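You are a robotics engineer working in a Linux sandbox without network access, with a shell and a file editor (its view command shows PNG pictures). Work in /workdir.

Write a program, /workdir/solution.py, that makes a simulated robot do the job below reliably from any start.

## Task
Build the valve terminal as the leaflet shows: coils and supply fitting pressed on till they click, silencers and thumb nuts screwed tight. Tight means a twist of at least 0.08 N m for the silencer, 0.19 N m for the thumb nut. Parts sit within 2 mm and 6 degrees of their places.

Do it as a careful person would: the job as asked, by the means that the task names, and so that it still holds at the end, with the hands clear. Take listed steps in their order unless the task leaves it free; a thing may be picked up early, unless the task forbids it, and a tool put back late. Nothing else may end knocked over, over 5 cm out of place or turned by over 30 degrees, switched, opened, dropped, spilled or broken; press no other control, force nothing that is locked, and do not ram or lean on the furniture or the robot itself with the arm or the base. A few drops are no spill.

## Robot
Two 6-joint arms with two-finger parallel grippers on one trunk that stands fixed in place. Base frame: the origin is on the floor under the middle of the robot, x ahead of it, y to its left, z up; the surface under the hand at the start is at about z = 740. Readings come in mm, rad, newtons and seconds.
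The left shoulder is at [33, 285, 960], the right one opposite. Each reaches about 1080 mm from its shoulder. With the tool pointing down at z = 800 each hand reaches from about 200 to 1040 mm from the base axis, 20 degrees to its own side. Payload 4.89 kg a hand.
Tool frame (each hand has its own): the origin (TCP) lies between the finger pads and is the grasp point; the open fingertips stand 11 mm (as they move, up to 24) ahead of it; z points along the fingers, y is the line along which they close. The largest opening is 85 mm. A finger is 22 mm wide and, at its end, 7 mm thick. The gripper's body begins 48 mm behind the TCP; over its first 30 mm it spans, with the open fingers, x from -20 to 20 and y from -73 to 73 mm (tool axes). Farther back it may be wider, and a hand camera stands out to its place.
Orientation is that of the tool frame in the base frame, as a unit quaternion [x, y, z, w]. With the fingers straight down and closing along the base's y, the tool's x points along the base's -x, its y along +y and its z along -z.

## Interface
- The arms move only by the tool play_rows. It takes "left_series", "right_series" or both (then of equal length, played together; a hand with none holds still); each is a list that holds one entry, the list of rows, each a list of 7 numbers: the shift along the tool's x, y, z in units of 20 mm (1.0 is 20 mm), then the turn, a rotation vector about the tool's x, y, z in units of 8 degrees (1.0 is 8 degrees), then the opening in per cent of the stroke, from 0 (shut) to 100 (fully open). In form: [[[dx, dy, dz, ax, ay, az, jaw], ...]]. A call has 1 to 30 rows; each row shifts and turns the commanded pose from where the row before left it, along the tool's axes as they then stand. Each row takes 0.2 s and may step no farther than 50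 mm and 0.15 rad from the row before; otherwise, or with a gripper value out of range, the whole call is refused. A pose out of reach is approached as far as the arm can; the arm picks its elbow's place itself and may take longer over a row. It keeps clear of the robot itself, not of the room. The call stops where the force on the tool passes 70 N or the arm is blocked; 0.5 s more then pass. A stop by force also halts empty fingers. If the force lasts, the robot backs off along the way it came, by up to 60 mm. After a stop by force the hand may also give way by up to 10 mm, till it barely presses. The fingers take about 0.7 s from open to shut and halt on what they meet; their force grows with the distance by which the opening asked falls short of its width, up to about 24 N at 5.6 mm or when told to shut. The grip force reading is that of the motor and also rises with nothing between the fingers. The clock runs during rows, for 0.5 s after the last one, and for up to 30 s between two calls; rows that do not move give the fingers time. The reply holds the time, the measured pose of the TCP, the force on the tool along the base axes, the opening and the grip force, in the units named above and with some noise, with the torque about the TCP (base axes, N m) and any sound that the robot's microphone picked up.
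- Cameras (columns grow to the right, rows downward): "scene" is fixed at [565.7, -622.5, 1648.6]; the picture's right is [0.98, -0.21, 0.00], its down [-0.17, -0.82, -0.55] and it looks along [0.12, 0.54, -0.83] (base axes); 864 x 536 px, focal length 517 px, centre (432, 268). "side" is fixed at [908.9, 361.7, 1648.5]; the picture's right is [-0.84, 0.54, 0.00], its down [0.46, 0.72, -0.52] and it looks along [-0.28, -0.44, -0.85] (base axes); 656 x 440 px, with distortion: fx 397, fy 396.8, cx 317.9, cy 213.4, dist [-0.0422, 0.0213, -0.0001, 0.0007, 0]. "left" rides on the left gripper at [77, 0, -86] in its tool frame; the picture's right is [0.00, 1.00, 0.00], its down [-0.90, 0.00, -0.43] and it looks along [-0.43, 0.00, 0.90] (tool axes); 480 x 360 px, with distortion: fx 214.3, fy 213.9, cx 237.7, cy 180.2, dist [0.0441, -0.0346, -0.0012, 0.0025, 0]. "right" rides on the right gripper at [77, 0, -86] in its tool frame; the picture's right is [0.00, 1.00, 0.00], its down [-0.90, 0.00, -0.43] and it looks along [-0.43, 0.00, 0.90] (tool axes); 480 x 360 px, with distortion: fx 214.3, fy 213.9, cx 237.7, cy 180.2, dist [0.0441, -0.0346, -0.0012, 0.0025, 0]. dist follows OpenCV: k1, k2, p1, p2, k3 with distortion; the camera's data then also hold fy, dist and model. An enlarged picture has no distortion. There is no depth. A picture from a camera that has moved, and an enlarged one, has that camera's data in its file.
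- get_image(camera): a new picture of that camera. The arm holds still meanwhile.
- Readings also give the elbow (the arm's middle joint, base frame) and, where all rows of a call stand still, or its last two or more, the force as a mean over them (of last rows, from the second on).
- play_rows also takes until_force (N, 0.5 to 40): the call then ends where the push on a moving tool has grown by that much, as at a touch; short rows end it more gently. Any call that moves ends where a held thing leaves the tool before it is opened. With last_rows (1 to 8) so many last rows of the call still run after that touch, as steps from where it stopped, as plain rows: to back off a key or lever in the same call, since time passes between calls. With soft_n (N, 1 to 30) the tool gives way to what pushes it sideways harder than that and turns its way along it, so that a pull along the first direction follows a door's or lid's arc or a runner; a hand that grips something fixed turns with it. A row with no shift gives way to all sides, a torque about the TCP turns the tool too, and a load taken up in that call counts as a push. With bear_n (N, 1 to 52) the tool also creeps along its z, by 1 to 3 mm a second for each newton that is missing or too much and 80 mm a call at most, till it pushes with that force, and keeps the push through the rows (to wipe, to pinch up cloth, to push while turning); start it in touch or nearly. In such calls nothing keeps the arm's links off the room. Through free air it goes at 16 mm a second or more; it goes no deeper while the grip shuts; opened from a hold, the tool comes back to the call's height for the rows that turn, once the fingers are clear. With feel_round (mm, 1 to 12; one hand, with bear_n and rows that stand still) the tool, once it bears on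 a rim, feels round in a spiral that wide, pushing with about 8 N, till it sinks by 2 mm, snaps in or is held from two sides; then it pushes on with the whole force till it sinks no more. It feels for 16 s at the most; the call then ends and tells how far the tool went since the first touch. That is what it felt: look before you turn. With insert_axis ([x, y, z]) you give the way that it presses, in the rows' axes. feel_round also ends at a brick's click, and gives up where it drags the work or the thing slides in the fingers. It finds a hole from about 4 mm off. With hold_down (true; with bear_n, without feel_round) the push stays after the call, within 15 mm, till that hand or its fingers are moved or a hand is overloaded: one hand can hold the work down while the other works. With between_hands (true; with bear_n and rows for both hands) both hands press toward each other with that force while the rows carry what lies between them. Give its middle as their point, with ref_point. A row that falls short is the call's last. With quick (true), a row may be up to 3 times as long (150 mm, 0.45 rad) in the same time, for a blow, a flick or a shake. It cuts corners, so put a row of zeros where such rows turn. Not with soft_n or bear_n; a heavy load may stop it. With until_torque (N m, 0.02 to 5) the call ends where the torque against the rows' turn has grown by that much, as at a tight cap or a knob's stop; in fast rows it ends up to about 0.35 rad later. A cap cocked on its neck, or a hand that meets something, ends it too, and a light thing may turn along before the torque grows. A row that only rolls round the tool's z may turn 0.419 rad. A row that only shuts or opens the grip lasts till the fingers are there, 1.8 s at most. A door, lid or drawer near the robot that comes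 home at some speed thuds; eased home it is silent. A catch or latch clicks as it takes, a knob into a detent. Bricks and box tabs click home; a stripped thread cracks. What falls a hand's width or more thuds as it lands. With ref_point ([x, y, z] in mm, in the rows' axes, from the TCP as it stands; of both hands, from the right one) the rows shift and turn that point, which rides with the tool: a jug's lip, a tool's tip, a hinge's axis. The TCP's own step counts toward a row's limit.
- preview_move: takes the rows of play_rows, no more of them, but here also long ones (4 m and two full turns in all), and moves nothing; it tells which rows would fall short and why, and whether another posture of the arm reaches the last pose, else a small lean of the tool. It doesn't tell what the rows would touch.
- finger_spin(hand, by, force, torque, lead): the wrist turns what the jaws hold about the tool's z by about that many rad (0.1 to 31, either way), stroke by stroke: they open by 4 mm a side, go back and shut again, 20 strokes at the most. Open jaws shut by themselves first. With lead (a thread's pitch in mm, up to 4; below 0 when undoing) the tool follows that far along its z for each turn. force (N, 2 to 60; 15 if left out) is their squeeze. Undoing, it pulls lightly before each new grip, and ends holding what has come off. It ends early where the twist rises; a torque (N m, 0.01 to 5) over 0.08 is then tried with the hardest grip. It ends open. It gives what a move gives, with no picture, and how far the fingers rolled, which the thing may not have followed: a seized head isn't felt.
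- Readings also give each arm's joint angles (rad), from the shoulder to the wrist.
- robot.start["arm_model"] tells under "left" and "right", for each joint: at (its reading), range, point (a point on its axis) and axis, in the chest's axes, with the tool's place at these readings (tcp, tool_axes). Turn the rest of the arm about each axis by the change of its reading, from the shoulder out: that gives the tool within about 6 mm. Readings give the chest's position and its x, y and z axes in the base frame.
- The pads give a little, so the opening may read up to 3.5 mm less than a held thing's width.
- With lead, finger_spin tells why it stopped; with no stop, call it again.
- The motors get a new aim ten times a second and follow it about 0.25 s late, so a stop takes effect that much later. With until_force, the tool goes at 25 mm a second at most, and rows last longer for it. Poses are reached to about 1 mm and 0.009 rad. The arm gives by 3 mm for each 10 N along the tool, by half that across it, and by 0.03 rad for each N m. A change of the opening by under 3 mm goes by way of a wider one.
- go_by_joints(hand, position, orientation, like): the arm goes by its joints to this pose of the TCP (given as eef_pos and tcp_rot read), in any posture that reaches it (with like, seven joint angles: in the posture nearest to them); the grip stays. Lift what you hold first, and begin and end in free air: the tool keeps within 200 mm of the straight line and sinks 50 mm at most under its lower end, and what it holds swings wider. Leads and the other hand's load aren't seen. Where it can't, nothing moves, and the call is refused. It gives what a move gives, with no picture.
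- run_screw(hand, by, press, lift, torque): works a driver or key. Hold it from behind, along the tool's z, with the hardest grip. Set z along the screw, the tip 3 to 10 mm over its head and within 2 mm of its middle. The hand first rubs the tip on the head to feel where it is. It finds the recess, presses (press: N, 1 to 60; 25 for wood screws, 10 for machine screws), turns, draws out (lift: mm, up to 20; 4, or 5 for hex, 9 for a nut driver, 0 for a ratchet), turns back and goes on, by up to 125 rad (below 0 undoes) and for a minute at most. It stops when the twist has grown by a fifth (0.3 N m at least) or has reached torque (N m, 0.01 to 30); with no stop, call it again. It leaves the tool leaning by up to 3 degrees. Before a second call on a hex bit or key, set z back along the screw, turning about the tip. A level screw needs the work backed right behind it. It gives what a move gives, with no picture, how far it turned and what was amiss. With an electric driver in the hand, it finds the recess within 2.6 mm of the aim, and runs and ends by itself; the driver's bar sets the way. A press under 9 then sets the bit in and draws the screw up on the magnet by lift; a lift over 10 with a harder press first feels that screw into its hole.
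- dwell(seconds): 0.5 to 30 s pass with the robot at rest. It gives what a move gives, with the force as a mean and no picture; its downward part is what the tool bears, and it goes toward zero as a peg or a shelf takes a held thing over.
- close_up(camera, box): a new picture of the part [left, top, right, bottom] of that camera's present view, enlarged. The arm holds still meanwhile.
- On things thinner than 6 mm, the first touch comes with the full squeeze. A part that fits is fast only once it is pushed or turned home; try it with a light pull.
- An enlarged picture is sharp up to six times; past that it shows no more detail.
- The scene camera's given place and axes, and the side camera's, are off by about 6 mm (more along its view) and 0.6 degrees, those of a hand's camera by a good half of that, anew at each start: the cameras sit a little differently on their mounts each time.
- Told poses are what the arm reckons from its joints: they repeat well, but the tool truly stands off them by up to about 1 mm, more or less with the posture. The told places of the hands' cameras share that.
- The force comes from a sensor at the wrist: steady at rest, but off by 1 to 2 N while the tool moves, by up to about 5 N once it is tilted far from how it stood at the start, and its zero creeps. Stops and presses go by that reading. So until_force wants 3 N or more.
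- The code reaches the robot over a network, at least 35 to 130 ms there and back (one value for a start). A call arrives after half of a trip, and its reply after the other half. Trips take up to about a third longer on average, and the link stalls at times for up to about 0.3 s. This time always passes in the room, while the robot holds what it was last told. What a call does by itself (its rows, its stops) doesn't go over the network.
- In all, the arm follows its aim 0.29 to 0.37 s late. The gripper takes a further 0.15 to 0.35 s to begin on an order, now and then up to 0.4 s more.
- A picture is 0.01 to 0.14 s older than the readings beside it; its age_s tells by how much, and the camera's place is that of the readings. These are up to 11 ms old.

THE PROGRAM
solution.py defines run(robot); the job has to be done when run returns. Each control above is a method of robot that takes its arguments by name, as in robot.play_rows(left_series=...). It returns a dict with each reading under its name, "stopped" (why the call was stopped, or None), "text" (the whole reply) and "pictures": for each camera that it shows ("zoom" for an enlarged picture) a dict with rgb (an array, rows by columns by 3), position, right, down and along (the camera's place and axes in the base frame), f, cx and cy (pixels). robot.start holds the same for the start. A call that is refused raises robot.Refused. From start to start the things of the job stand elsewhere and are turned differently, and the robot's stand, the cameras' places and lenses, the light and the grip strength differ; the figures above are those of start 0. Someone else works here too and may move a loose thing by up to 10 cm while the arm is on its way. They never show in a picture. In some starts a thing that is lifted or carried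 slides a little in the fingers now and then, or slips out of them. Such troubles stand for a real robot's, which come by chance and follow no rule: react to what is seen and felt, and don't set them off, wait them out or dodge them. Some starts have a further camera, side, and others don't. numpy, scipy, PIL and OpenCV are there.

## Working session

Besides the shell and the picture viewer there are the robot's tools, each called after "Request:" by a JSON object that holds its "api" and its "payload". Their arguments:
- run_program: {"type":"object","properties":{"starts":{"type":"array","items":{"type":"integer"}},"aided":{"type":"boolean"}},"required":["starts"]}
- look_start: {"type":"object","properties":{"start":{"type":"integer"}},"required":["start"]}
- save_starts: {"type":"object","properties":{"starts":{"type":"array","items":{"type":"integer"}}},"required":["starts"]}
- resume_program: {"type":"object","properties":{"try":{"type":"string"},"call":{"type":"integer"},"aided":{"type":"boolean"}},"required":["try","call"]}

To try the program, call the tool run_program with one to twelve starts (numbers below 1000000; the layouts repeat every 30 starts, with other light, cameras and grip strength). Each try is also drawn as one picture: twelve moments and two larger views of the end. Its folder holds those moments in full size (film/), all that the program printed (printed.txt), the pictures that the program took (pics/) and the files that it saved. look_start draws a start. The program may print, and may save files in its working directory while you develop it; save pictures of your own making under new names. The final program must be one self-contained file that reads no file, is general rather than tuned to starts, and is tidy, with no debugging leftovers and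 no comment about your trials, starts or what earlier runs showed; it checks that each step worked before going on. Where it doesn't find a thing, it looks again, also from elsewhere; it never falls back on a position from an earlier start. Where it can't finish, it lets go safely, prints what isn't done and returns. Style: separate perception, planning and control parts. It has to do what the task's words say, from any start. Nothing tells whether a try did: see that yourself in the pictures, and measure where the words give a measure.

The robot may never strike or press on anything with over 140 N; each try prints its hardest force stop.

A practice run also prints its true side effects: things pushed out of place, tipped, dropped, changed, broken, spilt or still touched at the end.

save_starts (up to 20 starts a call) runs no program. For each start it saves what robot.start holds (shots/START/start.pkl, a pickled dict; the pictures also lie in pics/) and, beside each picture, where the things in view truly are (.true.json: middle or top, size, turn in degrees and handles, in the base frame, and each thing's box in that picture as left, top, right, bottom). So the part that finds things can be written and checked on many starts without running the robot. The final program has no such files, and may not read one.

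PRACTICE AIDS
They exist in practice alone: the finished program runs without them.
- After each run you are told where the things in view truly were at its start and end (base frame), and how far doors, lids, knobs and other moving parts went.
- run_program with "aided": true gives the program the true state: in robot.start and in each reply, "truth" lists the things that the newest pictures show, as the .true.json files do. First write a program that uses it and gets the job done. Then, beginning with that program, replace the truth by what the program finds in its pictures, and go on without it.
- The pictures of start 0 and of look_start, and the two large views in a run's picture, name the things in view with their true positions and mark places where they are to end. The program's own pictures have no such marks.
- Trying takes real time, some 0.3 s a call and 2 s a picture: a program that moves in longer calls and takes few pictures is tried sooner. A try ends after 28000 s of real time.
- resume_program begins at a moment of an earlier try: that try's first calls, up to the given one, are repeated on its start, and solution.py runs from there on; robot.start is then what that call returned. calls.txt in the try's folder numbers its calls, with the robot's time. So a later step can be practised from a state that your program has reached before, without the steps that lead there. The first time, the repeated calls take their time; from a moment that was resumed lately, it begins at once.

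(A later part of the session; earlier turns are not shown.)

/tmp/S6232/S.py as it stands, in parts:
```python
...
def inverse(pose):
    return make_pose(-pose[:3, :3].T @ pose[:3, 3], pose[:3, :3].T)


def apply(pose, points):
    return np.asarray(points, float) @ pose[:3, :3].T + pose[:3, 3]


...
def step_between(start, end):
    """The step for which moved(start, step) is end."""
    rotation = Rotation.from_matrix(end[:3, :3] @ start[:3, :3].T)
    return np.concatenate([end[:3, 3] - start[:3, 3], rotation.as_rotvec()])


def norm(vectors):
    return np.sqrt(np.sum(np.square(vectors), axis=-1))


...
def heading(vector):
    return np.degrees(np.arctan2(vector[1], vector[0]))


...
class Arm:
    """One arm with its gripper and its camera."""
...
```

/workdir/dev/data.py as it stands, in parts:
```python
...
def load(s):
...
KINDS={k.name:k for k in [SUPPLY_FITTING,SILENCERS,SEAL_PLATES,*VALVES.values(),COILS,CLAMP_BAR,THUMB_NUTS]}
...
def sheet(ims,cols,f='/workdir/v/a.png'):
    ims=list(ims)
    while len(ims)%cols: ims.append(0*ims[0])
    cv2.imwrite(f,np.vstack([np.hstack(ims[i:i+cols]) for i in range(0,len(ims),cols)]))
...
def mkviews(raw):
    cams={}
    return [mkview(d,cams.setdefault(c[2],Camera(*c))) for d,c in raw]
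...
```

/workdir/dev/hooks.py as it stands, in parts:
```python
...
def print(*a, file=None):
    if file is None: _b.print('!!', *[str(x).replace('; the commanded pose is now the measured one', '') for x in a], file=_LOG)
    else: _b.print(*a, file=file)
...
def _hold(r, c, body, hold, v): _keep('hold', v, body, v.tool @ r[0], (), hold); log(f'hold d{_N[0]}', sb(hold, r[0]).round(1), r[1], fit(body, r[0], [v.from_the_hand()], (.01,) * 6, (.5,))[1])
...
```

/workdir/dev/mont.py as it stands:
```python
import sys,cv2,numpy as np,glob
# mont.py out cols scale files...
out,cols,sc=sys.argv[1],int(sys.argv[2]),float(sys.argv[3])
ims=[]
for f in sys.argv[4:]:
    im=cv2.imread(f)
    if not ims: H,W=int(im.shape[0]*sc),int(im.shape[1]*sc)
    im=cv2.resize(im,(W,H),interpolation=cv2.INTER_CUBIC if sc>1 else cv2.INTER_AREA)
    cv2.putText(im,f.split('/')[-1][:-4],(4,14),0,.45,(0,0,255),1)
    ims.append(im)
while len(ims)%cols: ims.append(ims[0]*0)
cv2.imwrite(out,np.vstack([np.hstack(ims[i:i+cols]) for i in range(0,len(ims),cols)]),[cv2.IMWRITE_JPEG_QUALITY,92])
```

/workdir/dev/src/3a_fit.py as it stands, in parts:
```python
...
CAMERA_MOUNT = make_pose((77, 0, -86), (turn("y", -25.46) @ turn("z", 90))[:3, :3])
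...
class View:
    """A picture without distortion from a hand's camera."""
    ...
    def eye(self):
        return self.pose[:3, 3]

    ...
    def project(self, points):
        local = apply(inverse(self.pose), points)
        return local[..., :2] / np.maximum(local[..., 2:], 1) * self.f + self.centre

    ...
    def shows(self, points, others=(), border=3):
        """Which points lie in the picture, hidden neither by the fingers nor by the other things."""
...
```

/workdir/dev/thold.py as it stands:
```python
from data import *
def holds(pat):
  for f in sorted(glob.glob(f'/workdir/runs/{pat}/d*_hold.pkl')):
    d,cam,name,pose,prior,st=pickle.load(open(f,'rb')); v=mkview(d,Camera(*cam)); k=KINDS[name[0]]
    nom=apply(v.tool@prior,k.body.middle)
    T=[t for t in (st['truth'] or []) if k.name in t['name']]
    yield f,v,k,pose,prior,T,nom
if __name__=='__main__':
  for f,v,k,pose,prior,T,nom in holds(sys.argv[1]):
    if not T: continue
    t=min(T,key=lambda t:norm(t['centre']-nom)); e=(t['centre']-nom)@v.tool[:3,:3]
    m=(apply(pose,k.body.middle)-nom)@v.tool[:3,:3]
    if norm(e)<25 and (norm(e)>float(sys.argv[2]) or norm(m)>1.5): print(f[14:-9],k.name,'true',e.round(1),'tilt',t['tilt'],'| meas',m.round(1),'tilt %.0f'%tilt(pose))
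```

```bash
cd /workdir; R=runs/014_start10; sed -n '/== call 699/,/== call 770/p' $R/log.txt | grep -E 'spin|^[a-z!]' | sed "s/{'by': 31, 'force': 20, //" | cut -c1-260; sed -n '/== call 139/,/== call 400/p' $R/log.txt | grep -E '^(hold|look|pick)' | head -24 | cut -c1-110
```

```text
look d126 thumb nut[ 635. -260.  747.]t0s0.84 moved [ -1.2  -0.    0.1   0.    0.  -13.3] True
pick thumb nut right final w 24.5 38.5 lean 0 cost 0 
hold d127 [-2.  -0.1 -0.1  0.7 -2.7  0.5] True 0.85
base d128 [-0.7  0.1  0.   0.  -0.1  0.1] 0.68
in thumb nut True [1.1 0.2 7.7] calls 5
   #722 1708s r finger_spin 'torque': 0.245, 'lead': 1.0} [ 669.2 -154.6  838.2] F [-0.2 -0.4  0.1] Tz 0.01 w 37.5 fingers rolled: 18.5 / strokes: 7
   #725 1772s r finger_spin 'torque': 0.245, 'lead': 1.0} [ 669.5 -154.5  836.4] F [ 0.2 -0.3 -0.1] Tz 0.02 w 36.9 fingers rolled: 15.533 / strokes: 6
   #728 1839s r finger_spin 'torque': 0.245, 'lead': 1.0} [ 669.5 -155.2  835.2] F [0.4 0.  0. ] Tz 0.03 w 38.1 fingers rolled: 8.308 / strokes: 7
   #731 1912s r finger_spin 'torque': 0.245, 'lead': 1.0} [ 669.8 -154.8  833.3] F [ 0.1 -0.6 -0.4] Tz 0.03 w 37.5 fingers rolled: 12.27 / strokes: 8
   #734 1975s r finger_spin 'torque': 0.245, 'lead': 1.0} [ 670.1 -155.5  833.1] F [0.  0.  0.5] Tz 0.0 w 37.5 fingers rolled: 13.963 / strokes: 5
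   #737 2041s r finger_spin 'torque': 0.245, 'lead': 1.0} [ 670.4 -154.9  831.9] F [0.2 0.1 0.2] Tz 0.02 w 38.1 fingers rolled: 7.54 / strokes: 6
   #742 2116s r finger_spin 'torque': 0.22, 'lead': 1.0} [ 669.2 -154.9  830.4] F [-0.4  0.2  0.3] Tz 0.01 w 37.5 fingers rolled: 14.504 / strokes: 8
   #748 2191s r finger_spin 'torque': 0.22, 'lead': 1.0} [ 668.8 -154.7  829. ] F [ 0.1 -0.4  0.3] Tz 0.03 w 37.5 fingers rolled: 12.235 / strokes: 7
   #753 2266s r finger_spin 'torque': 0.22, 'lead': 1.0} [ 669.7 -154.9  829.5] F [-0.1 -1.   0.1] Tz 0.04 w 36.9 fingers rolled: 4.8 / strokes: 7
   #756 2284s r finger_spin 'torque': 0.22, 'lead': 1.0} [ 669.  -155.   828.9] F [ 0.7 -0.5  0.4] Tz 0.02 w 37.5 fingers rolled: 0.698 / strokes: 2 / stopped: the twist at the wrist rose to the torque asked for
!! Trouble: the thumb nut didn't get tight
review d129 [ 669. -155.] 2 1s clamp bar[669. -55. 796.]t1s0.82
look d130 clamp bar[668.  -6. 803.]t2s0.52 moved [-0.6 49.   7.   3.6 -0.   0.2] True
look d131 clamp bar[668.  -6. 803.]t2s0.52 moved [0. 0. 0. 0. 0. 0.] False
!! Trouble: the clamp bar isn't where it was
review d132 [668.  -6.] 2 2s
stray clamp bar[669. -55. 795.]t0s0.91 0s
look d8 silencer[ 689. -336.  761.]t0s0.66 moved [ -0.9  -1.3   0.1   0.   -0.  -29.1] True
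pick silencer right final w 16 30.0 lean 0 cost 1 
hold d9 [-3.3 -0.6  0.   1.1 -1.8  0. ] False 0.46
hold d11 [-0.   0.1 -0.  -0.2 -0.1 -0. ] True 0.6
look d13 silencer[759. 129. 761.]t0s0.74 moved [-0.3 -0.8  0.   0.  -0.  18.3] True
pick silencer right final w 16 30.0 lean 0 cost 3 
hold d14 [-2.  -0.2 -0.  -0.   0.   0.2] True 0.37
look d18 silencer[ 725. -362.  761.]t0s0.73 moved [ -1.1  -0.6   0.1  -0.   -0.  -25.1] True
pick silencer right final w 16 30.0 lean 0 cost 1 
hold d19 [-3.1 -0.3  0.   1.2 -2.   0. ] False 0.5
hold d21 [-0.  -0.   0.  -0.  -0.  -0.3] True 0.6
look d23 silencer[ 784. -195.  761.]t0s0.66 moved [ 0.2 -1.   0.   0.  -0.  -8.9] True
pick silencer right final w 16 30.0 lean 0 cost 1 
hold d24 [-2.9  0.1  0.  -0.  -2.1 -0. ] False 0.39
hold d26 [-0.   0.   0.  -0.  -0.  -0.1] True 0.56
look d28 silencer[ 784. -196.  761.]t0s0.74 moved [  0.3  -1.    0.    0.   -0.  -16.2] True
pick silencer right final w 16 30.0 lean 0 cost 1 
hold d29 [-3.  -0.6  2.3  2.6  1.2 -0. ] False 0.45
hold d31 [-0.2  0.7  0.  -2.7 -0.9 -0. ] True 0.61
look d33 silencer[ 783. -194.  761.]t0s0.67 moved [  0.3  -0.7   0.    0.   -0.  -28.8] True
pick silencer right final w 16 30.0 lean 0 cost 1 
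hold d34 [-2.8 -0.2  0.   0.3 -2.   0. ] False 0.4
hold d36 [-0.   0.   0.  -0.  -0.  -0.1] True 0.57
look d38 silencer[ 784. -195.  761.]t0s0.80 moved [ 0.  -0.3  0.   0.4  0.1 29.4] True
```

```bash
cd /workdir/dev; python thold.py '014*' 3.3; cd ..; grep -h '^in ' runs/014_start*/log.txt | awk '$NF>9' ; grep -c . /dev/null; grep -H '^in ' runs/014_start*/log.txt | awk '$NF>9' | cut -d/ -f2 | uniq -c
```

```text
014_start1/d014 silencer true [0.7 0.1 0.7] tilt 1 | meas [-1.4  0.1  3. ] tilt 1
014_start10/d009 silencer true [-5.2 -1.1 -1.2] tilt 1 | meas [-2.6 -0.2  0. ] tilt 2
014_start10/d014 silencer true [-4.  -1.1 -0.3] tilt 1 | meas [-2.  -0.2 -0. ] tilt 0
014_start10/d019 silencer true [-4.9 -0.9 -1. ] tilt 0 | meas [-2.4  0.1  0. ] tilt 3
014_start10/d024 silencer true [-5.   0.1 -0.8] tilt 0 | meas [-2.1  0.1  0. ] tilt 3
014_start10/d029 silencer true [-4.3  0.  -0.3] tilt 0 | meas [-3.5  0.4  2.3] tilt 3
014_start10/d031 silencer true [-1.3 -0.8 -3. ] tilt 3 | meas [ 0.1 -0.3 -0. ] tilt 3
014_start10/d034 silencer true [-4.6 -0.6 -0.6] tilt 0 | meas [-2.1 -0.1  0. ] tilt 2
014_start10/d039 silencer true [-4.8 -0.  -0.9] tilt 0 | meas [-2.1 -0.   0. ] tilt 2
014_start10/d044 silencer true [-4.5 -0.5 -0.5] tilt 0 | meas [-2.5  0.1  0. ] tilt 2
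014_start10/d049 silencer true [-4.6 -0.2 -0.5] tilt 0 | meas [-2.4 -0.2  0. ] tilt 0
014_start10/d111 coil true [-4.2 -0.2 -0.4] tilt 0 | meas [-1.7 -0.1  0. ] tilt 1
014_start10/d117 clamp bar true [-3.1 -1.1 -2.3] tilt 1 | meas [-0.4  0.2 -0. ] tilt 0
014_start10/d127 thumb nut true [-4.6 -0.9 -0.6] tilt 1 | meas [-1.6  0.  -0.1] tilt 3
014_start14/d046 red valve true [ 0.3 -0.8  4.7] tilt 4 | meas [-0.1  0.   5.5] tilt 4
014_start2/d042 blue valve true [ 2.1 -0.7  4.7] tilt 3 | meas [ 1.3 -0.2  4.7] tilt 3
014_start23/d036 seal plate true [ 1.2 -0.4  3. ] tilt 1 | meas [2.4 0.2 0. ] tilt 3
014_start23/d046 clamp bar true [-0.8  0.6  0.1] tilt 0 | meas [-2.2  0.5  0. ] tilt 1
014_start23/d053 red valve true [ 0.4 -0.1  3.3] tilt 2 | meas [1.  0.3 0. ] tilt 0
014_start23/d067 gold valve true [1.2 0.3 1.9] tilt 3 | meas [1.1 0.2 1.7] tilt 4
014_start7/d066 coil true [ 0.7 -1.5  1.2] tilt 0 | meas [1.6 0.  0.1] tilt 0
014_start7/d086 clamp bar true [-1.9  0.7 -1.9] tilt 1 | meas [ 4.6  0.3 -0.3] tilt 0
014_start7/d088 clamp bar true [-6.6  0.8 -2. ] tilt 0 | meas [-0.5 -0.  -0. ] tilt 1
in supply fitting False [-0.9  0.2  7.1] calls 19
in supply fitting True [1.3 2.  0.6] calls 43
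in coil True [2.1 0.5 1.1] calls 12
in thumb nut True [-1.4 -0.5  7.1] calls 13
in red valve False [-0.1  1.2  3.5] calls 21
in red valve False [-4.1  1.8  9.4] calls 129
in seal plate False [ 1.3  0.8 12.8] calls 15
in clamp bar False [-0.7  0.4 17. ] calls 21
in clamp bar True [-1.8 -3.2 -0.3] calls 106
in thumb nut True [-1.2  1.4  7.1] calls 18
0
      3 014_start10
      1 014_start2
      2 014_start23
      4 014_start7
```

```bash
cd /workdir; R=runs/014_start10; sed -n '/== call 699/,/#726/p' $R/log.txt | tail -16| sed "s/{'by': 31, 'force': 20, //" | cut -c1-170; grep -H calibrated runs/014_start*/log.txt | cut -c10- | sed 's/.log.txt:calibrated//'; for d in runs/014_start*; do echo $d $(grep spin $d/log.txt | sed -E "s/.*'torque': ([0-9.]*).*lead.: 1.0\} \[ *[-0-9.]+ +[-0-9.]+ +([0-9.]+) *\].*rolled: ([0-9]+)[.0-9]* \/ strokes: ([0-9]+)/\3\/\4@\2/; s/ \/ stopped: the twist at the wrist rose.*/T/; s/ \/ stopped: it turns too hard.*about ([0-9.]*).*/S\1/"); done
```

```text
   #712 1631s r 3  [ 667.6 -155.5  848. ] F [-0.3 -0.4 -0.1] Tz 0.03 w 24.9 
   #713 1632s r 2  [ 667.1 -156.4  848.1] F [ 0.2 -0.2 -0.3] Tz 0.01 w 24.9 
   #714 1634s r 2  [ 666.7 -155.1  847.9] F [ 0.4 -0.6 -0.3] Tz 0.02 w 24.9 
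   #715 1635s r 2  [ 667.6 -155.4  849. ] F [ 0.6 -0.5 -0.3] Tz 0.03 w 24.9 
   #716 1637s r 14 {'until_force': 4} [ 668.3 -155.5  840.8] F [-0.1 -0.2  0.6] Tz 0.04 w 24.9 stopped in row 7: FORCE
in thumb nut True [1.1 0.2 7.7] calls 5
   #717 1639s r 1  [ 667.4 -155.   841. ] F [0.2 0.  0.4] Tz 0.02 w 32.7 
   #718 1640s r 2  [ 667.1 -155.1  842.1] F [-0.5 -0.3  0.3] Tz 0.03 w 32.7 
   #719 1641s r 2  [ 668.1 -155.3  840. ] F [-0.1 -0.6  0.2] Tz 0.02 w 32.7 
   #720 1642s r 2  [ 668.4 -154.5  841. ] F [ 0.1 -0.5  0. ] Tz 0.01 w 32.7 
   #721 1643s r 2  [ 668.  -155.6  840.9] F [ 0.  -0.1  0. ] Tz 0.02 w 32.7 
   #722 1708s r finger_spin 'torque': 0.245, 'lead': 1.0} [ 669.2 -154.6  838.2] F [-0.2 -0.4  0.1] Tz 0.01 w 37.5 fingers rolled: 18.5 / strokes: 7
   #723 1709s r 1  [ 669.2 -154.6  838.2] F [-0.3 -0.2 -0.1] Tz 0.02 w 32.4 
   #724 1710s r 2  [ 667.9 -155.3  838.2] F [ 0.1 -0.1  0.3] Tz 0.02 w 32.4 
   #725 1772s r finger_spin 'torque': 0.245, 'lead': 1.0} [ 669.5 -154.5  836.4] F [ 0.2 -0.3 -0.1] Tz 0.02 w 36.9 fingers rolled: 15.533 / strokes: 6
   #726 1774s r 1  [ 669.5 -154.5  836.4] F [ 0.1 -0.1  0.2] Tz 0.01 w 32.7 
start1 right [721.67 -54.94 762.81] [-3.36 -3.54  5.02  0.16  0.34  0.21] 0.84
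start1 left [722.11 -54.54 763.51] [-2.26  0.3   2.49 -0.12  0.1  -0.1 ] 0.89
start10 right [670.84 -55.25 762.51] [-4.76  0.38  0.77  0.19 -0.23 -0.07] 0.87
start10 left [671.65 -55.25 763.76] [ 0.32 -2.88  0.   -0.09 -0.11  0.11] 0.88
start14 right [822.44  -4.45 764.21] [-2.95  0.43  4.65  0.12 -0.12 -0.01] 0.89
start14 left [821.97  -4.47 763.21] [ 0.38  0.75  5.8  -0.2  -0.18 -0.11] 0.9
start19 right [822.1   43.98 763.82] [ 0.85 -1.49 -3.18 -0.07  0.17  0.09] 0.89
start19 left [821.9   44.45 763.85] [ 2.79  1.87 -4.17 -0.21  0.26  0.04] 0.87
start2 right [722.64  96.48 764.26] [ 0.76 -1.65 -3.67 -0.09 -0.17  0.07] 0.89
start2 left [722.16  95.28 763.35] [-1.3   0.86  4.53  0.23  0.19  0.12] 0.84
start23 right [820.84  94.99 763.11] [-4.41  2.83  2.53  0.12  0.19  0.11] 0.87
start23 left [821.65  94.48 763.84] [-2.39  3.63 -0.23 -0.21  0.15 -0.04] 0.89
start26 right [820.45  45.08 763.39] [-1.03  0.01 -1.69  0.17  0.05  0.34] 0.91
start26 left [821.    44.99 762.78] [-4.03  1.65  1.68  0.01 -0.06 -0.1 ] 0.89
start7 right [ 623.17 -106.57  763.54] [-4.13 -3.37 -2.    0.24  0.16  0.1 ] 0.89
start7 left [ 621.3  -106.23  763.24] [-0.82 -0.21  2.84  0.28  0.22  0.16] 0.88
runs/014_start1 18/7@811.7 0/2@811.8T 0/2@811.5T 18/7@815.7 3/4@815.5T 0/2@815.6T 18/7@838.6 15/6@837.1 6/7@837.8T 6/6@838.2T 18/7@839. 15/6@837.9 3/4@837.9S0.23 14/6@836.6 8/7@837.1S0.23
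runs/014_start10 18/7@811.6 0/2@811.7T 0/2@811.7T 18/7@810.8 0/2@810.7T 0/2@810.9T 18/7@837.6 15/6@836.4 7/6@836.2T 6/5@836.6T 18/7@838.2 15/6@836.4 8/7@835.2 12/8@833.3 13/5@833.1 7/6@831.9 14/8@830.4 12/7@829. 4/7@829.5 0/2@828.9T
runs/014_start14 18/7@811.6 0/2@810.8T 0/2@811.3T 18/7@812.8 3/4@811.9T 0/2@812.3T 18/7@842.4 10/6@841.4 8/6@839.9T 0/2@839.7T 18/7@838. 15/6@835.8 4/5@834.8T 0/2@834.8T
runs/014_start19 18/7@811.7 0/2@812.T 0/2@812.1T 18/7@812.4 0/2@812.8T 0/2@813.T 18/7@838.1 15/6@837.4 3/4@837.1T 0/2@837.3T 18/7@838.4 15/6@836.4 3/5@836.1T 0/2@836.3T
runs/014_start2 18/7@810.8 0/2@811.2T 0/2@811.2T 18/7@810.6 0/2@810.8T 0/2@810.9T 18/7@838.6 15/6@835.9 4/5@836.5T 0/2@836.7T 18/7@838.6 15/6@836.8 3/5@836.4T 0/2@836.2T
runs/014_start23 18/7@810.9 0/2@810.8T 0/2@810.9T 18/7@812.4 0/2@812.2T 0/2@812.3T 18/7@837.6 15/6@836. 3/4@835.6T 0/2@835.7T
runs/014_start26 18/7@812. 0/2@812.3T 0/2@812.2T 18/7@810.8 0/2@811.T 0/2@811.5T 18/7@837.3 15/6@836. 4/4@836.2T 2/4@836.9T 18/7@837.3 15/6@835.8 4/4@834.9T 0/2@834.6T
runs/014_start7 18/7@812.3 0/2@812.6T 0/2@812.7T 18/7@810.9 0/2@811.4T 0/2@811.8T 18/7@838.8 15/6@837.6 3/4@837.8T 0/2@838.T 18/7@839.1 15/6@838.1 3/4@837.9T 0/2@838.3T
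```

```bash
cd /workdir; R=runs/014_start10; sed -n '/== call 215/,/hold d24/p' $R/log.txt | cut -c1-130; sed -n '/== call 778/,/== call 791/p' $R/log.txt | cut -c1-200 | head -14; grep -ho 'heard[^/]*' runs/01[34]_*/log.txt | sed -E 's/[0-9.]+/N/g' | sort | uniq -c;  python dev/mont.py v/a.png 3 0.6 $R/d023_look.jpg $R/d024_hold.jpg $R/d026_hold.jpg runs/014_start7/d002_hold.jpg runs/014_start7/d003_base.jpg runs/014_start7/d086_hold.jpg
```

```text
== call 215 built 2 sim 457s real 415s cpu 49s
   #216 463s r 6  [ 783.8 -193.4  841.7] F [-0.1 -0.4  0.3] Tz 0.0 w 45.3 
look d23 silencer[ 784. -195.  761.]t0s0.66 moved [ 0.2 -1.   0.   0.  -0.  -8.9] True
pick silencer right final w 16 30.0 lean 0 cost 1 
   #218 466s r 5  [ 784.1 -195.1  825.5] F [-0.4 -0.5  0.5] Tz 0.02 w 30.3 
   #219 467s r 5 {'until_force': 8} [ 784.8 -194.1  812.3] F [ 0.1 -0.5  0.7] Tz 0.02 w 30.3 
   #220 468s r 2  [ 783.4 -194.6  812.5] F [ 0.  -0.5 -0.5] Tz 0.0 w 30.3 
   #221 469s r 2  [ 784.4 -195.   813.3] F [ 0.  -0.3  0. ] Tz 0.01 w 30.3 
   #222 470s r 2  [ 783.4 -194.3  812.3] F [ 0.1 -0.4  0. ] Tz 0.01 w 30.3 
   #223 473s r 10 {'until_force': 5} [ 783.6 -194.4  787.4] F [ 0.1 -0.2  0.6] Tz 0.02 w 30.3 
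   #224 475s r 1  [ 783.6 -194.4  787.5] F [ 0.3 -0.3  0.6] Tz 0.01 w 15.9 
   #225 476s r 4  [ 783.7 -194.4  817.7] F [-0.1 -0.4 -0.1] Tz 0.0 w 15.9 
   #226 478s r 9  [ 698.2 -192.6  852.7] F [ 0.4 -0.5  0.3] Tz 0.0 w 15.9 
   #227 481s r 8 {'until_force': 8} [ 699.4 -192.6  826.6] F [ 0.1 -0.4  0.3] Tz 0.02 w 15.9 
hold d24 [-2.9  0.1  0.  -0.  -2.1 -0. ] False 0.39
== call 778 built 16 sim 2335s real 1824s cpu 133s
   #779 2344s r 11  [668.1 -61.3 873.7] F [-1.6 -0.3  1.2] Tz -0.11 w 45.3 
look d136 clamp bar[669. -55. 795.]t0s0.83 moved [0. 0. 0. 0. 0. 0.] True
pick clamp bar right relay to [498. -49. 740.] tilt 0 w 16 26.0 lean 30 cost 16 
   #781 2348s r 4  [668.8 -61.8 854.9] F [-1.7 -1.   0.6] Tz -0.12 w 26.4 
   #782 2350s r 4 {'until_force': 8} [668.8 -61.8 843.8] F [-1.3 -1.1  0.5] Tz -0.1 w 26.4 
   #783 2352s r 11 {'until_force': 5} [668.7 -61.6 818.6] F [-1.1 -0.9  1.2] Tz -0.1 w 26.4 
   #784 2354s r 1  [668.8 -61.6 818.6] F [-0.9 -0.5  0.6] Tz -0.17 w 15.9 
   #785 2355s r 4  [668.9 -61.8 823.3] F [ 2.6 -1.9 -3. ] Tz -0.11 w 15.9 stops so far: 1, the hardest at 70 N / stopped in row 4: the force on the tool passed its limit at 70 N (the readings are from
!! Trouble: the right hand didn't get to its place (stopped in row 4 (right hand): the force on the tool passed its limit at 70 N (the readings are from after the stop))
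   #786 2356s r 5  [668.9 -61.3 848.7] F [-1.2 -0.4  0.5] Tz -0.09 w 0.0 stops so far: 1, the hardest at 70 N / stopped in row 5: the held thing left the tool; the commanded pose is now the measured o
!! Trouble: the right hand didn't get to its place (stopped in row 5 (right hand): the held thing left the tool)
   #787 2358s r 5  [668.8 -61.  888.4] F [-1.6 -0.8  0.4] Tz -0.13 w 0.0 stops so far: 1, the hardest at 70 N
   #788 2365s r 24  [677.1 -63.8 925.9] F [-0.2 -0.5  0.1] Tz 0.02 w 84.9 stops so far: 1, the hardest at 70 N
     46 heard: snap [ WARN:0@0.020] global loadsave.cpp:275 findDecoder imread_('runs/014_start7/d003_base.jpg'): can't open/read file: check file path/integrity
Traceback (most recent call last):
  File "/workdir/dev/mont.py", line 8, in <module>
    im=cv2.resize(im,(W,H),interpolation=cv2.INTER_CUBIC if sc>1 else cv2.INTER_AREA)
cv2.error: OpenCV(4.12.0) /io/opencv/modules/imgproc/src/resize.cpp:4208: error: (-215:Assertion failed) !ssize.empty() in function 'resize'
```

View /workdir/v/a.png

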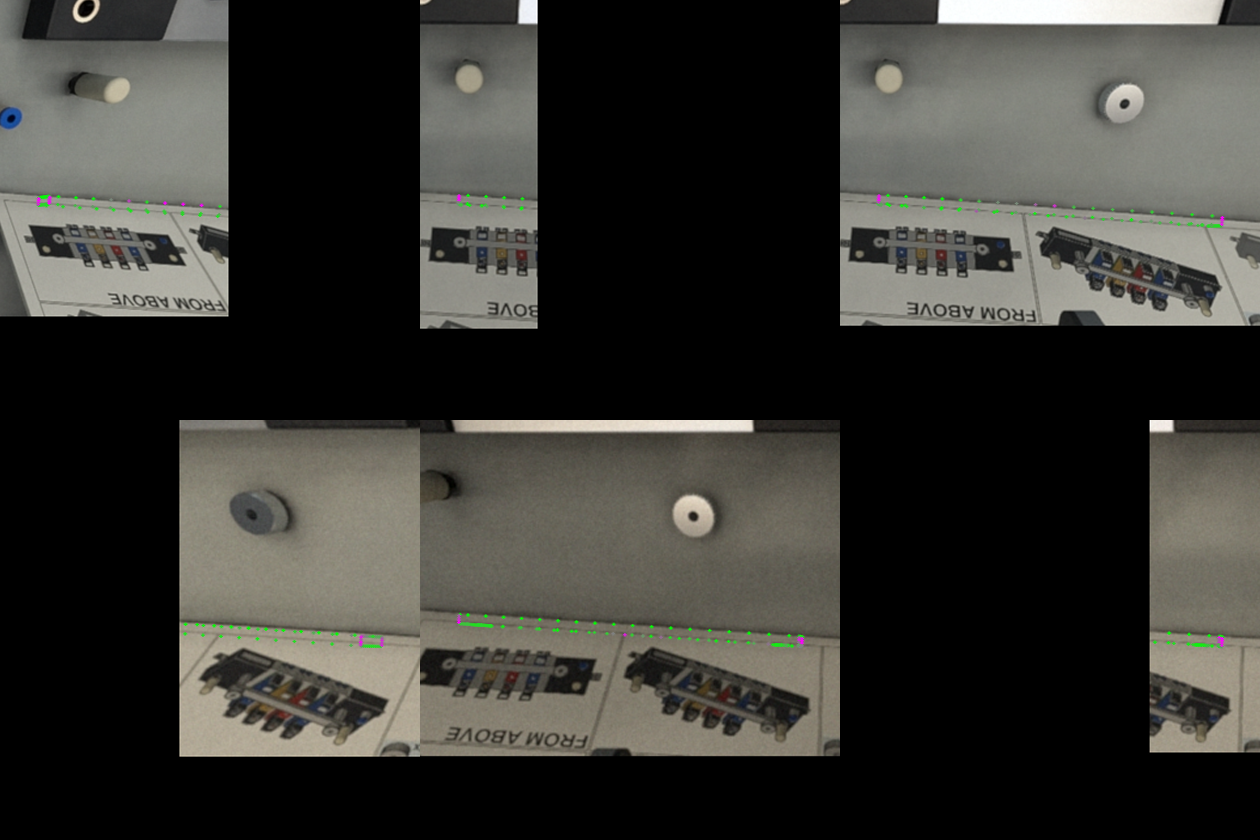

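```bash
cd /workdir; R=runs/014_start10; Q=runs/014_start7; grep -v '^   #' $Q/log.txt | sed -n '5,20p' | cut -c1-120;  grep -v '^   #' $Q/log.txt | grep -A9 'look d8[45] clamp' | cut -c1-120; python dev/mont.py v/a.png 3 0.6 $R/d023_look.jpg $R/d024_hold.jpg $R/d026_hold.jpg $Q/d086_hold.jpg $Q/d004_*.jpg $Q/d006_*.jpg
```

```text
== call 57 built 0 sim 92s real 153s cpu 27s
look d1 supply fitting[ 480. -218.  747.]t90s0.82 moved [ 6.9 -1.1 -0.  -0.  -0.  -8.7] True
pick supply fitting right relay to [ 474. -112.  740.] tilt 0 w 14 28.0 lean 30 cost 14 
hold d2 [-0.4 -0.2  0.1  0.8  0.7  0.1] True 0.71
== call 74 built 0 sim 151s real 187s cpu 30s
look d3 supply fitting[ 475. -114.  753.]t0s0.85 moved [  0.7  -1.5  -1.4  -0.1   0.3 -16.3] True
pick supply fitting right final w 14 28.0 lean 0 cost 1 
hold d4 [ 0.6  0.  -0.   0.  -0.   0. ] True 0.53
base d5 [ 0.3  0.6  0.  -0.1  0.1  0.1] 0.85
in supply fitting True [-0.8  0.4  0.5] calls 7
base d6 [ 0.3  0.4  0.  -0.1  0.1  0.1] 0.87
confirm d7 supply fitting [ -0.1   0.3   0.    0.   -0.  -39.2] 0.66
== call 97 built 1 sim 185s real 212s cpu 33s
look d8 silencer[ 517. -274.  761.]t0s0.63 moved [  3.9  -1.6  -0.    0.    0.  -19.1] True
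pick silencer right final w 16 30.0 lean 0 cost 1 
hold d9 [-0.9 -0.   0.   0.  -0.  -2.9] True 0.49
look d85 clamp bar[ 452. -246.  742.]t0s0.96 moved [ 2.5 -1.3  0.   0.  -0.  -0. ] True
pick clamp bar right final w 16 30.0 lean 0 cost 3 
hold d86 [ 4.7  0.3 -0.3  0.1  0.2 -0.2] True 0.82
base d87 [ 0.1  0.3  0.1  0.   0.  -0.4] 0.64
in clamp bar False [-0.7  0.4 17. ] calls 21
hold d88 [-0.5 -0.  -0.  -0.1  0.7 -0. ] True 0.81
base d89 [ 0.2  0.2  0.1  0.   0.  -0.4] 0.69
in clamp bar True [-1.8 -3.2 -0.3] calls 106
base d90 [-0.1 -0.1 -0.   0.   0.  -0.3] 0.61
confirm d91 clamp bar [-0.8  1.1  0.1  0.  -0.   0.3] 0.81
```

View /workdir/v/a.png

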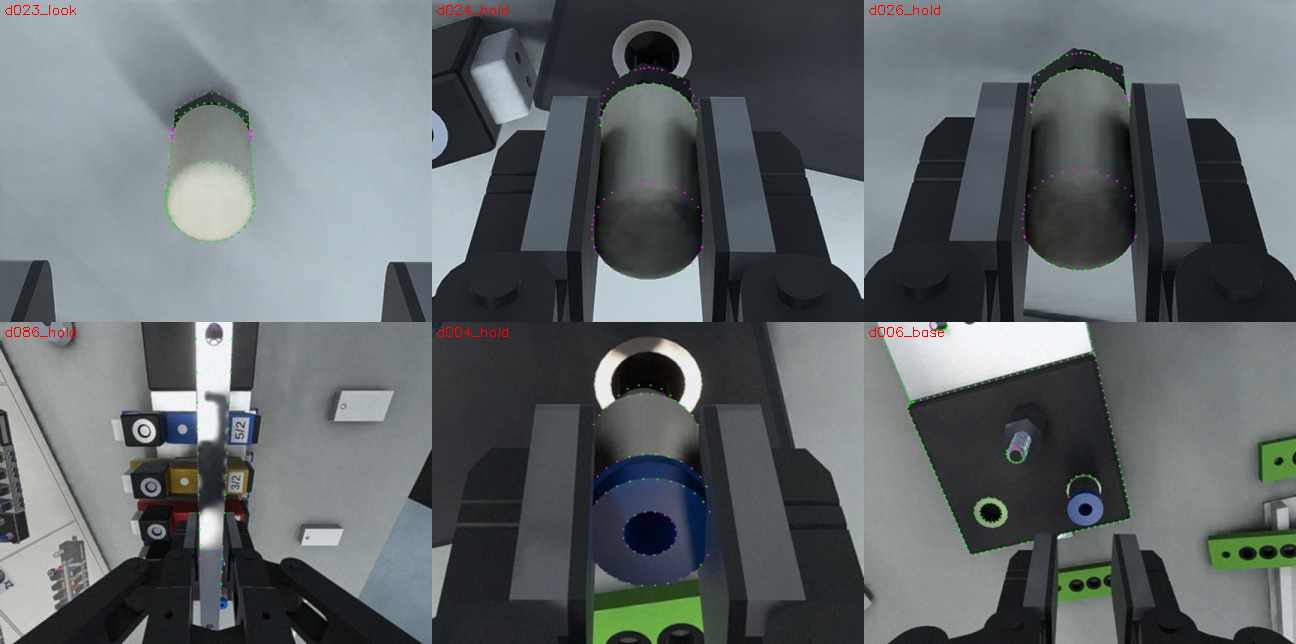

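```bash
cd /workdir/dev; python - <<'E'
from data import *
for s in (0,1,2,4,7,10,14,23,26):
    st=pickle.load(open(f'/workdir/shots/{s}/start.pkl','rb')); out=[]
    for h in ('right','left'):
        a=Arm(types.SimpleNamespace(start=st),h); v=View(st['pictures'][h],85,a.camera)
        out.append(step_between(CAMERA_MOUNT,inverse(a.tool)@v.pose)*[1,1,1,57.3,57.3,57.3])
    print(s,*np.round(out,1),round(a.lens['f']))
E
```

```text
0 [ 0.2  0.5  0.2  0.  -0.   0.1] [ 0.   0.7 -0.2  0.1  0.   0.1] 214
1 [ 0.4 -0.9  0.2 -0.1 -0.1 -0. ] [ 0.  -0.5 -0.1 -0.1 -0.1  0. ] 214
2 [-0.4  0.8  0.1 -0.  -0.1  0. ] [-0.3  0.6 -0.2 -0.  -0.  -0. ] 214
4 [ 0.9 -0.3  0.  -0.1 -0.  -0. ] [ 0.4 -0.1  0.1 -0.1 -0.  -0.1] 214
7 [-0.6 -0.8  0.1  0.  -0.1 -0. ] [-0.3 -0.5 -0.1  0.1 -0.  -0. ] 214
10 [ 2.  -0.4  0.6  0.  -0.  -0. ] [ 0.5  0.2 -0.3  0.  -0.   0. ] 214
14 [ 0.   0.7  0.  -0.1 -0.1 -0. ] [-0.3  0.6 -0.2 -0.  -0.  -0.1] 214
23 [ 0.7  0.4 -0.   0.1 -0.  -0. ] [ 0.3  0.4  0.   0.1 -0.1 -0. ] 214
26 [ 0.7 -0.1  0.4 -0.  -0.   0.1] [ 0.4  0.5  0.1  0.  -0.1  0.1] 214
```

```bash
cd /workdir/dev; python - <<'E'
from data import *
for s in (10,7,2):
  rows=[]
  for f in sorted(glob.glob(f'/workdir/runs/014_start{s}/d*_[lh]o*.pkl')):
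    d,cam,name,pose,prior,st=pickle.load(open(f,'rb')); a=st['aims'][0]
    if norm(a[:3,3]-d['tool'][:3,3])<10:
        e=step_between(a,d['tool']); rows.append([heading(-a[:3,0]),*a[:2,3],*e[:3],*(e[:3]@a[:3,:3]),*(e[3:]*57.3)])
  rows=np.array(rows); print(s,'world',rows[:,3:6].mean(0),rows[:,3:6].std(0),'tool',rows[:,6:9].mean(0),rows[:,6:9].std(0))
  if s==10: print(rows[np.argsort(rows[:,0])][::6].round(1))
E
```

```text
10 world [-1.58 -1.11 -0.65] [0.57 0.54 0.24] tool [1.93 0.29 0.69] [0.39 0.61 0.19]
[[-180.   713.4  -73.9    0.4   -0.5   -0.6    0.4    0.5    0.6   -0.     0.     0.1]
 [   9.6  706.7 -269.7   -2.1   -0.6   -0.7    2.2   -0.2    0.7    0.    -0.     0.1]
 [  14.9  668.1 -155.6   -2.1   -0.7   -1.     2.2   -0.2    1.     0.    -0.1    0. ]
 [  15.3  785.1 -192.4   -2.    -0.8   -0.7    2.1   -0.2    0.8    0.     0.     0. ]
 [  30.1  669.2   44.3   -2.    -0.9   -0.7    2.2    0.2    0.7   -0.1   -0.1    0. ]
 [  51.6  783.1 -194.8   -1.6   -1.7   -0.6    2.3    0.2    0.6    0.    -0.     0.1]
 [  74.9  654.9   82.4   -1.3   -1.7   -0.6    2.     0.8    0.6    0.    -0.1    0.1]
 [  89.9  678.   -55.    -1.1   -1.3   -0.7    1.3    0.6    1.2   -0.    -0.    -0.1]
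 [  90.2  668.1  -61.3   -0.8   -1.4   -1.     1.7    0.8    0.2    0.    -0.    -0.1]]
7 world [ 0.76 -0.93 -0.04] [0.21 0.18 0.16] tool [-0.01 -0.78  0.01] [0.75 0.57 0.25]
2 world [0.37 1.06 0.09] [0.21 0.14 0.26] tool [-0.94  0.29 -0.08] [0.24 0.54 0.27]
```

```bash
cd /workdir/dev; python - <<'E'
from data import *
for s in (1,2,7,10,14,19,23,26):
  for i in (0,1):
    rows=[]
    for f in sorted(glob.glob(f'/workdir/runs/014_start{s}/d*_hold.pkl')):
        d,cam,name,pose,prior,st=pickle.load(open(f,'rb')); a=st['aims'][i]; k=KINDS[name[0]]
        if norm(a[:3,3]-d['tool'][:3,3])>10: continue
        m=apply(pose,k.body.middle); T=[np.array(t['centre']) for t in st['truth'] or [] if k.name in t['name'] and norm(t['centre']-m)<7]
        if T: rows.append([*(m-T[0]),*(m+a[:3,3]-d['tool'][:3,3]-T[0])])
    rows=np.array(rows); print(s,'RL'[i],len(rows),'cam-true',rows[:,:3].mean(0).round(1),rows[:,:3].std(0).round(1),'told-true',rows[:,3:].mean(0).round(1),rows[:,3:].std(0).round(1))
st=pickle.load(open('/workdir/shots/10/start.pkl','rb')); print(st['right_eef_pos'],st['right_tcp_rot'],{k:v for k,v in st['pictures']['right'].items() if k!='rgb'})
E
```

```text
1 R 10 cam-true [-0.5  0.2 -0.7] [0.3 0.4 1. ] told-true [-0.2  0.8 -0.7] [0.3 0.5 1. ]
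1 L 8 cam-true [-0.2  0.4 -0.7] [0.6 0.3 0.4] told-true [ 0.1  0.5 -0.8] [0.5 0.3 0.5]
2 R 3 cam-true [ 0.8  1.5 -0.1] [0.7 0.3 0.8] told-true [ 0.4  0.4 -0.2] [0.4 0.2 1. ]
2 L 13 cam-true [ 0.3  0.4 -0.1] [0.4 0.3 0.3] told-true [-0.2 -0.1 -0.2] [0.4 0.3 0.4]
7 R 12 cam-true [ 1.1 -2.1 -0.4] [0.8 1.9 1.1] told-true [ 0.3 -1.1 -0.3] [0.8 2.  1.1]
7 L 8 cam-true [-0.7 -1.2 -0.3] [0.7 0.3 1. ] told-true [-0.9 -0.4 -0.5] [0.6 0.4 0.9]
10 R 21 cam-true [-2.2 -0.3 -0.9] [0.8 0.6 0.8] told-true [-0.3  0.5 -0.2] [0.5 0.5 0.7]
10 L 10 cam-true [-0.4 -0.2  0.1] [0.7 0.3 0.8] told-true [ 0.1 -0.1 -0. ] [0.7 0.3 0.9]
14 R 8 cam-true [0.5 1.1 0.4] [0.7 0.4 0.8] told-true [0.6 0.2 0.3] [0.7 0.4 0.7]
14 L 10 cam-true [ 0.   0.4 -0.2] [0.4 0.5 0.8] told-true [-0.2 -0.2 -0.3] [0.4 0.6 0.8]
19 R 6 cam-true [-0.1 -0.7  0.6] [0.2 0.4 0.2] told-true [ 0.2 -0.2  0.5] [0.2 0.4 0.2]
19 L 12 cam-true [ 0.  -0.2  0.3] [0.3 0.2 0.9] told-true [0.2 0.1 0.1] [0.3 0.3 0.9]
23 R 4 cam-true [-1.5  0.2  0.1] [0.1 0.4 0.4] told-true [-0.7  0.1  0.1] [0.2 0.3 0.5]
23 L 18 cam-true [0. 0. 1.] [0.6 0.4 1.3] told-true [0.3 0.  0.8] [0.5 0.4 1.3]
26 R 4 cam-true [-1.1  0.6  0.2] [0.2 0.2 0.7] told-true [-0.3  0.6  0.3] [0.2 0.2 0.8]
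26 L 12 cam-true [-1.   0.2 -0.5] [0.6 0.4 0.9] told-true [-0.5  0.2 -0.7] [0.6 0.5 0.9]
[603.1, -305.9, 1073.4] [-0.001, 1.0, 0.0, 0.0] {'position': array([ 524.1, -306.5, 1158.8]), 'right': array([-0.,  1., -0.]), 'down': array([0.9 , 0.  , 0.43]), 'along': array([ 0.43,  0.  , -0.9 ]), 'f': 214.3, 'cx': 237.7, 'cy': 180.2, 'fy': 213.9, 'dist': array([ 0.04, -0.03, -0.  ,  0.  ,  0.  ]), 'model': 'radial', 'age_s': 0.1}
```

```bash
cd /workdir; grep -v '^   #' runs/014_start2/log.txt | sed -n '6,20p' | cut -c1-120;  sed -n '/== call 224/,/^pick/p' runs/014_start2/log.txt | grep -v '^   #' | cut -c1-150; echo; sed -n '/== call 745/,/== call 767/p' runs/014_start23/log.txt | grep -v '^   #' | cut -c1-150;  grep -v '^   #' runs/014_start26/log.txt | sed -n '5,10p' | cut -c1-120; grep -l 'fitting False' runs/014*/log.txt; cd dev; cat > sv.py <<'E'
from data import *
# sv.py run/dNNN[:x,y[,r]] ... : crops of review views
ims=[]
for a in sys.argv[1:]:
    f,_,q=a.partition(':'); raw,_,st=pickle.load(open(f'/workdir/runs/{f}_views.pkl','rb')); q=[float(x) for x in q.split(',')] if q else None
    for v in mkviews(raw):
        im=np.ascontiguousarray(v.rgb[:,:,::-1])
        if q:
            p=np.array([*q[:2],750]); c=v.project(p)
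            if not v.shows(p[None])[0]: continue
            z=200/((q+[50])[2]*v.f/norm(p-v.eye)); ims.append(cv2.warpAffine(im,np.c_[z*np.eye(2),(200,150)-z*c],(400,300),flags=cv2.INTER_CUBIC))
        else: ims.append(cv2.resize(im,(400,300)))
sheet(ims[:9],3)
E
```

```text
look d1 supply fitting[ 711. -212.  753.]t0s0.76 moved [-0.6 -1.1 -0.   0.   0.  -8.8] True
pick supply fitting left final w 14 28.0 lean 0 cost 6 
hold d2 [ 0.5 -0.1 -0.   0.2  0.   0. ] True 0.86
base d3 [-0.5 -1.3 -0.7 -0.1  0.  -0.4] 0.76
in supply fitting True [-1.1 -0.2  0.8] calls 2
base d4 [-0.5 -1.2 -0.4 -0.2  0.  -0.4] 0.84
confirm d5 supply fitting [ 2.2  0.7  0.   0.  -0.  29.8] 0.09
!! Trouble: the supply fitting isn't in its place
review d6 [707. 232.] 2 1s
== call 79 built 0 sim 151s real 186s cpu 29s
look d7 supply fitting[705. 232. 776.]t5s0.63 moved [-0.  -0.3  0.   0.  -0.   4.4] True
pick supply fitting left final w 14 28.0 lean 5 cost 4 
base d8 [-0.2 -1.3 -0.4 -0.2  0.1 -0.1] 0.81
confirm d9 supply fitting [-0.1  0.2  0.  -0.   0.  14.5] 0.75
== call 96 built 1 sim 183s real 205s cpu 31s
== call 224 built 6 sim 559s real 451s cpu 46s
!! Trouble: no hand can get at the seal plate
== call 225 built 6 sim 566s real 459s cpu 51s
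review d35 [738. 321.] 2 1s seal plate[738. 321. 741.]t1s0.89
look d36 seal plate[738. 321. 742.]t0s0.88 moved [-0.1  0.3  1.5  0.2  0.4 -0.1] True
pick seal plate left final w 58 68.0 lean 0 cost 6 

== call 745 built 17 sim 1648s real 1312s cpu 121s
look d114 thumb nut[ 914. -127.  747.]t0s0.71 moved [ 0.2  2.   0.   0.  -0.  12.6] True
pick thumb nut right final w 24.5 38.5 lean 0 cost 4 
!! Trouble: the right hand didn't get to its place (stopped in row 9 (right hand): the held thing left the tool)
review d115 [855. -51.] 2 0s thumb nut[883.  -7. 747.]t0s0.87
== call 759 built 17 sim 1682s real 1333s cpu 123s
!! Trouble: no hand can get at the thumb nut
== call 759 built 17 sim 1682s real 1336s cpu 126s
review d116 [883.  -7.] 2 1s thumb nut[883.  -7. 747.]t0s0.82
!! Trouble: no hand can get at the thumb nut
== call 763 built 17 sim 1692s real 1345s cpu 129s
review d117 [883.  -7.] 2 1s thumb nut[883.  -7. 747.]t0s0.80
!! Trouble: no hand can get at the thumb nut
== call 767 built 17 sim 1704s real 1355s cpu 132s
== call 56 built 0 sim 95s real 164s cpu 34s
review d1 [820.  45.] 2 1s supply fitting[741. -35. 747.]t90s0.75
look d2 supply fitting[741. -35. 747.]t90s0.61 moved [-0.  -0.8  0.  -0.  -0.   1.9] True
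pick supply fitting left relay to [911. 236. 747.] tilt 90 w 26 36.0 lean 30 cost 39 
hold d3 [ 0.4  0.1  0.  -0.   0.  -0.9] True 0.52
== call 76 built 0 sim 170s real 207s cpu 37s
runs/014_start10/log.txt
```

```bash
cd /workdir; grep -v '^   #' runs/014_start10/log.txt | sed -n '6,16p' | cut -c1-120; cd dev; python sv.py 014_start23/d116:883,-7,60; cd ..; cp v/a.png v/b.png; python - <<'E'
import cv2,numpy as np
a=cv2.imread('/workdir/v/b.png')[:,:800]; b=cv2.resize(cv2.imread('/workdir/runs/014_start2/d005_done.jpg'),(400,300)); cv2.imwrite('/workdir/v/a.png',np.hstack([a,b]))
E
```

```text
look d1 supply fitting[ 707. -269.  753.]t0s0.83 moved [-1.2  0.2  0.  -0.  -0.   6. ] True
pick supply fitting right final w 14 28.0 lean 0 cost 1 
hold d2 [-2.9  0.2 -0.1 -0.3 -1.3 -0.6] True 0.87
base d3 [-0.3 -0.7 -0.1  0.1 -0.1  0.1] 0.79
in supply fitting False [-0.9  0.2  7.1] calls 19
hold d4 [ 0.1 -0.2 -0.1  0.4  0.3 -0.1] True 0.87
base d5 [-0.4 -0.7 -0.   0.1 -0.1  0. ] 0.81
in supply fitting True [1.3 2.  0.6] calls 43
base d6 [-0.3 -0.7 -0.3  0.  -0.1  0. ] 0.74
confirm d7 supply fitting [-0.1  0.1 -0.   0.  -0.  -0.7] 0.78
== call 139 built 1 sim 233s real 253s cpu 34s
```

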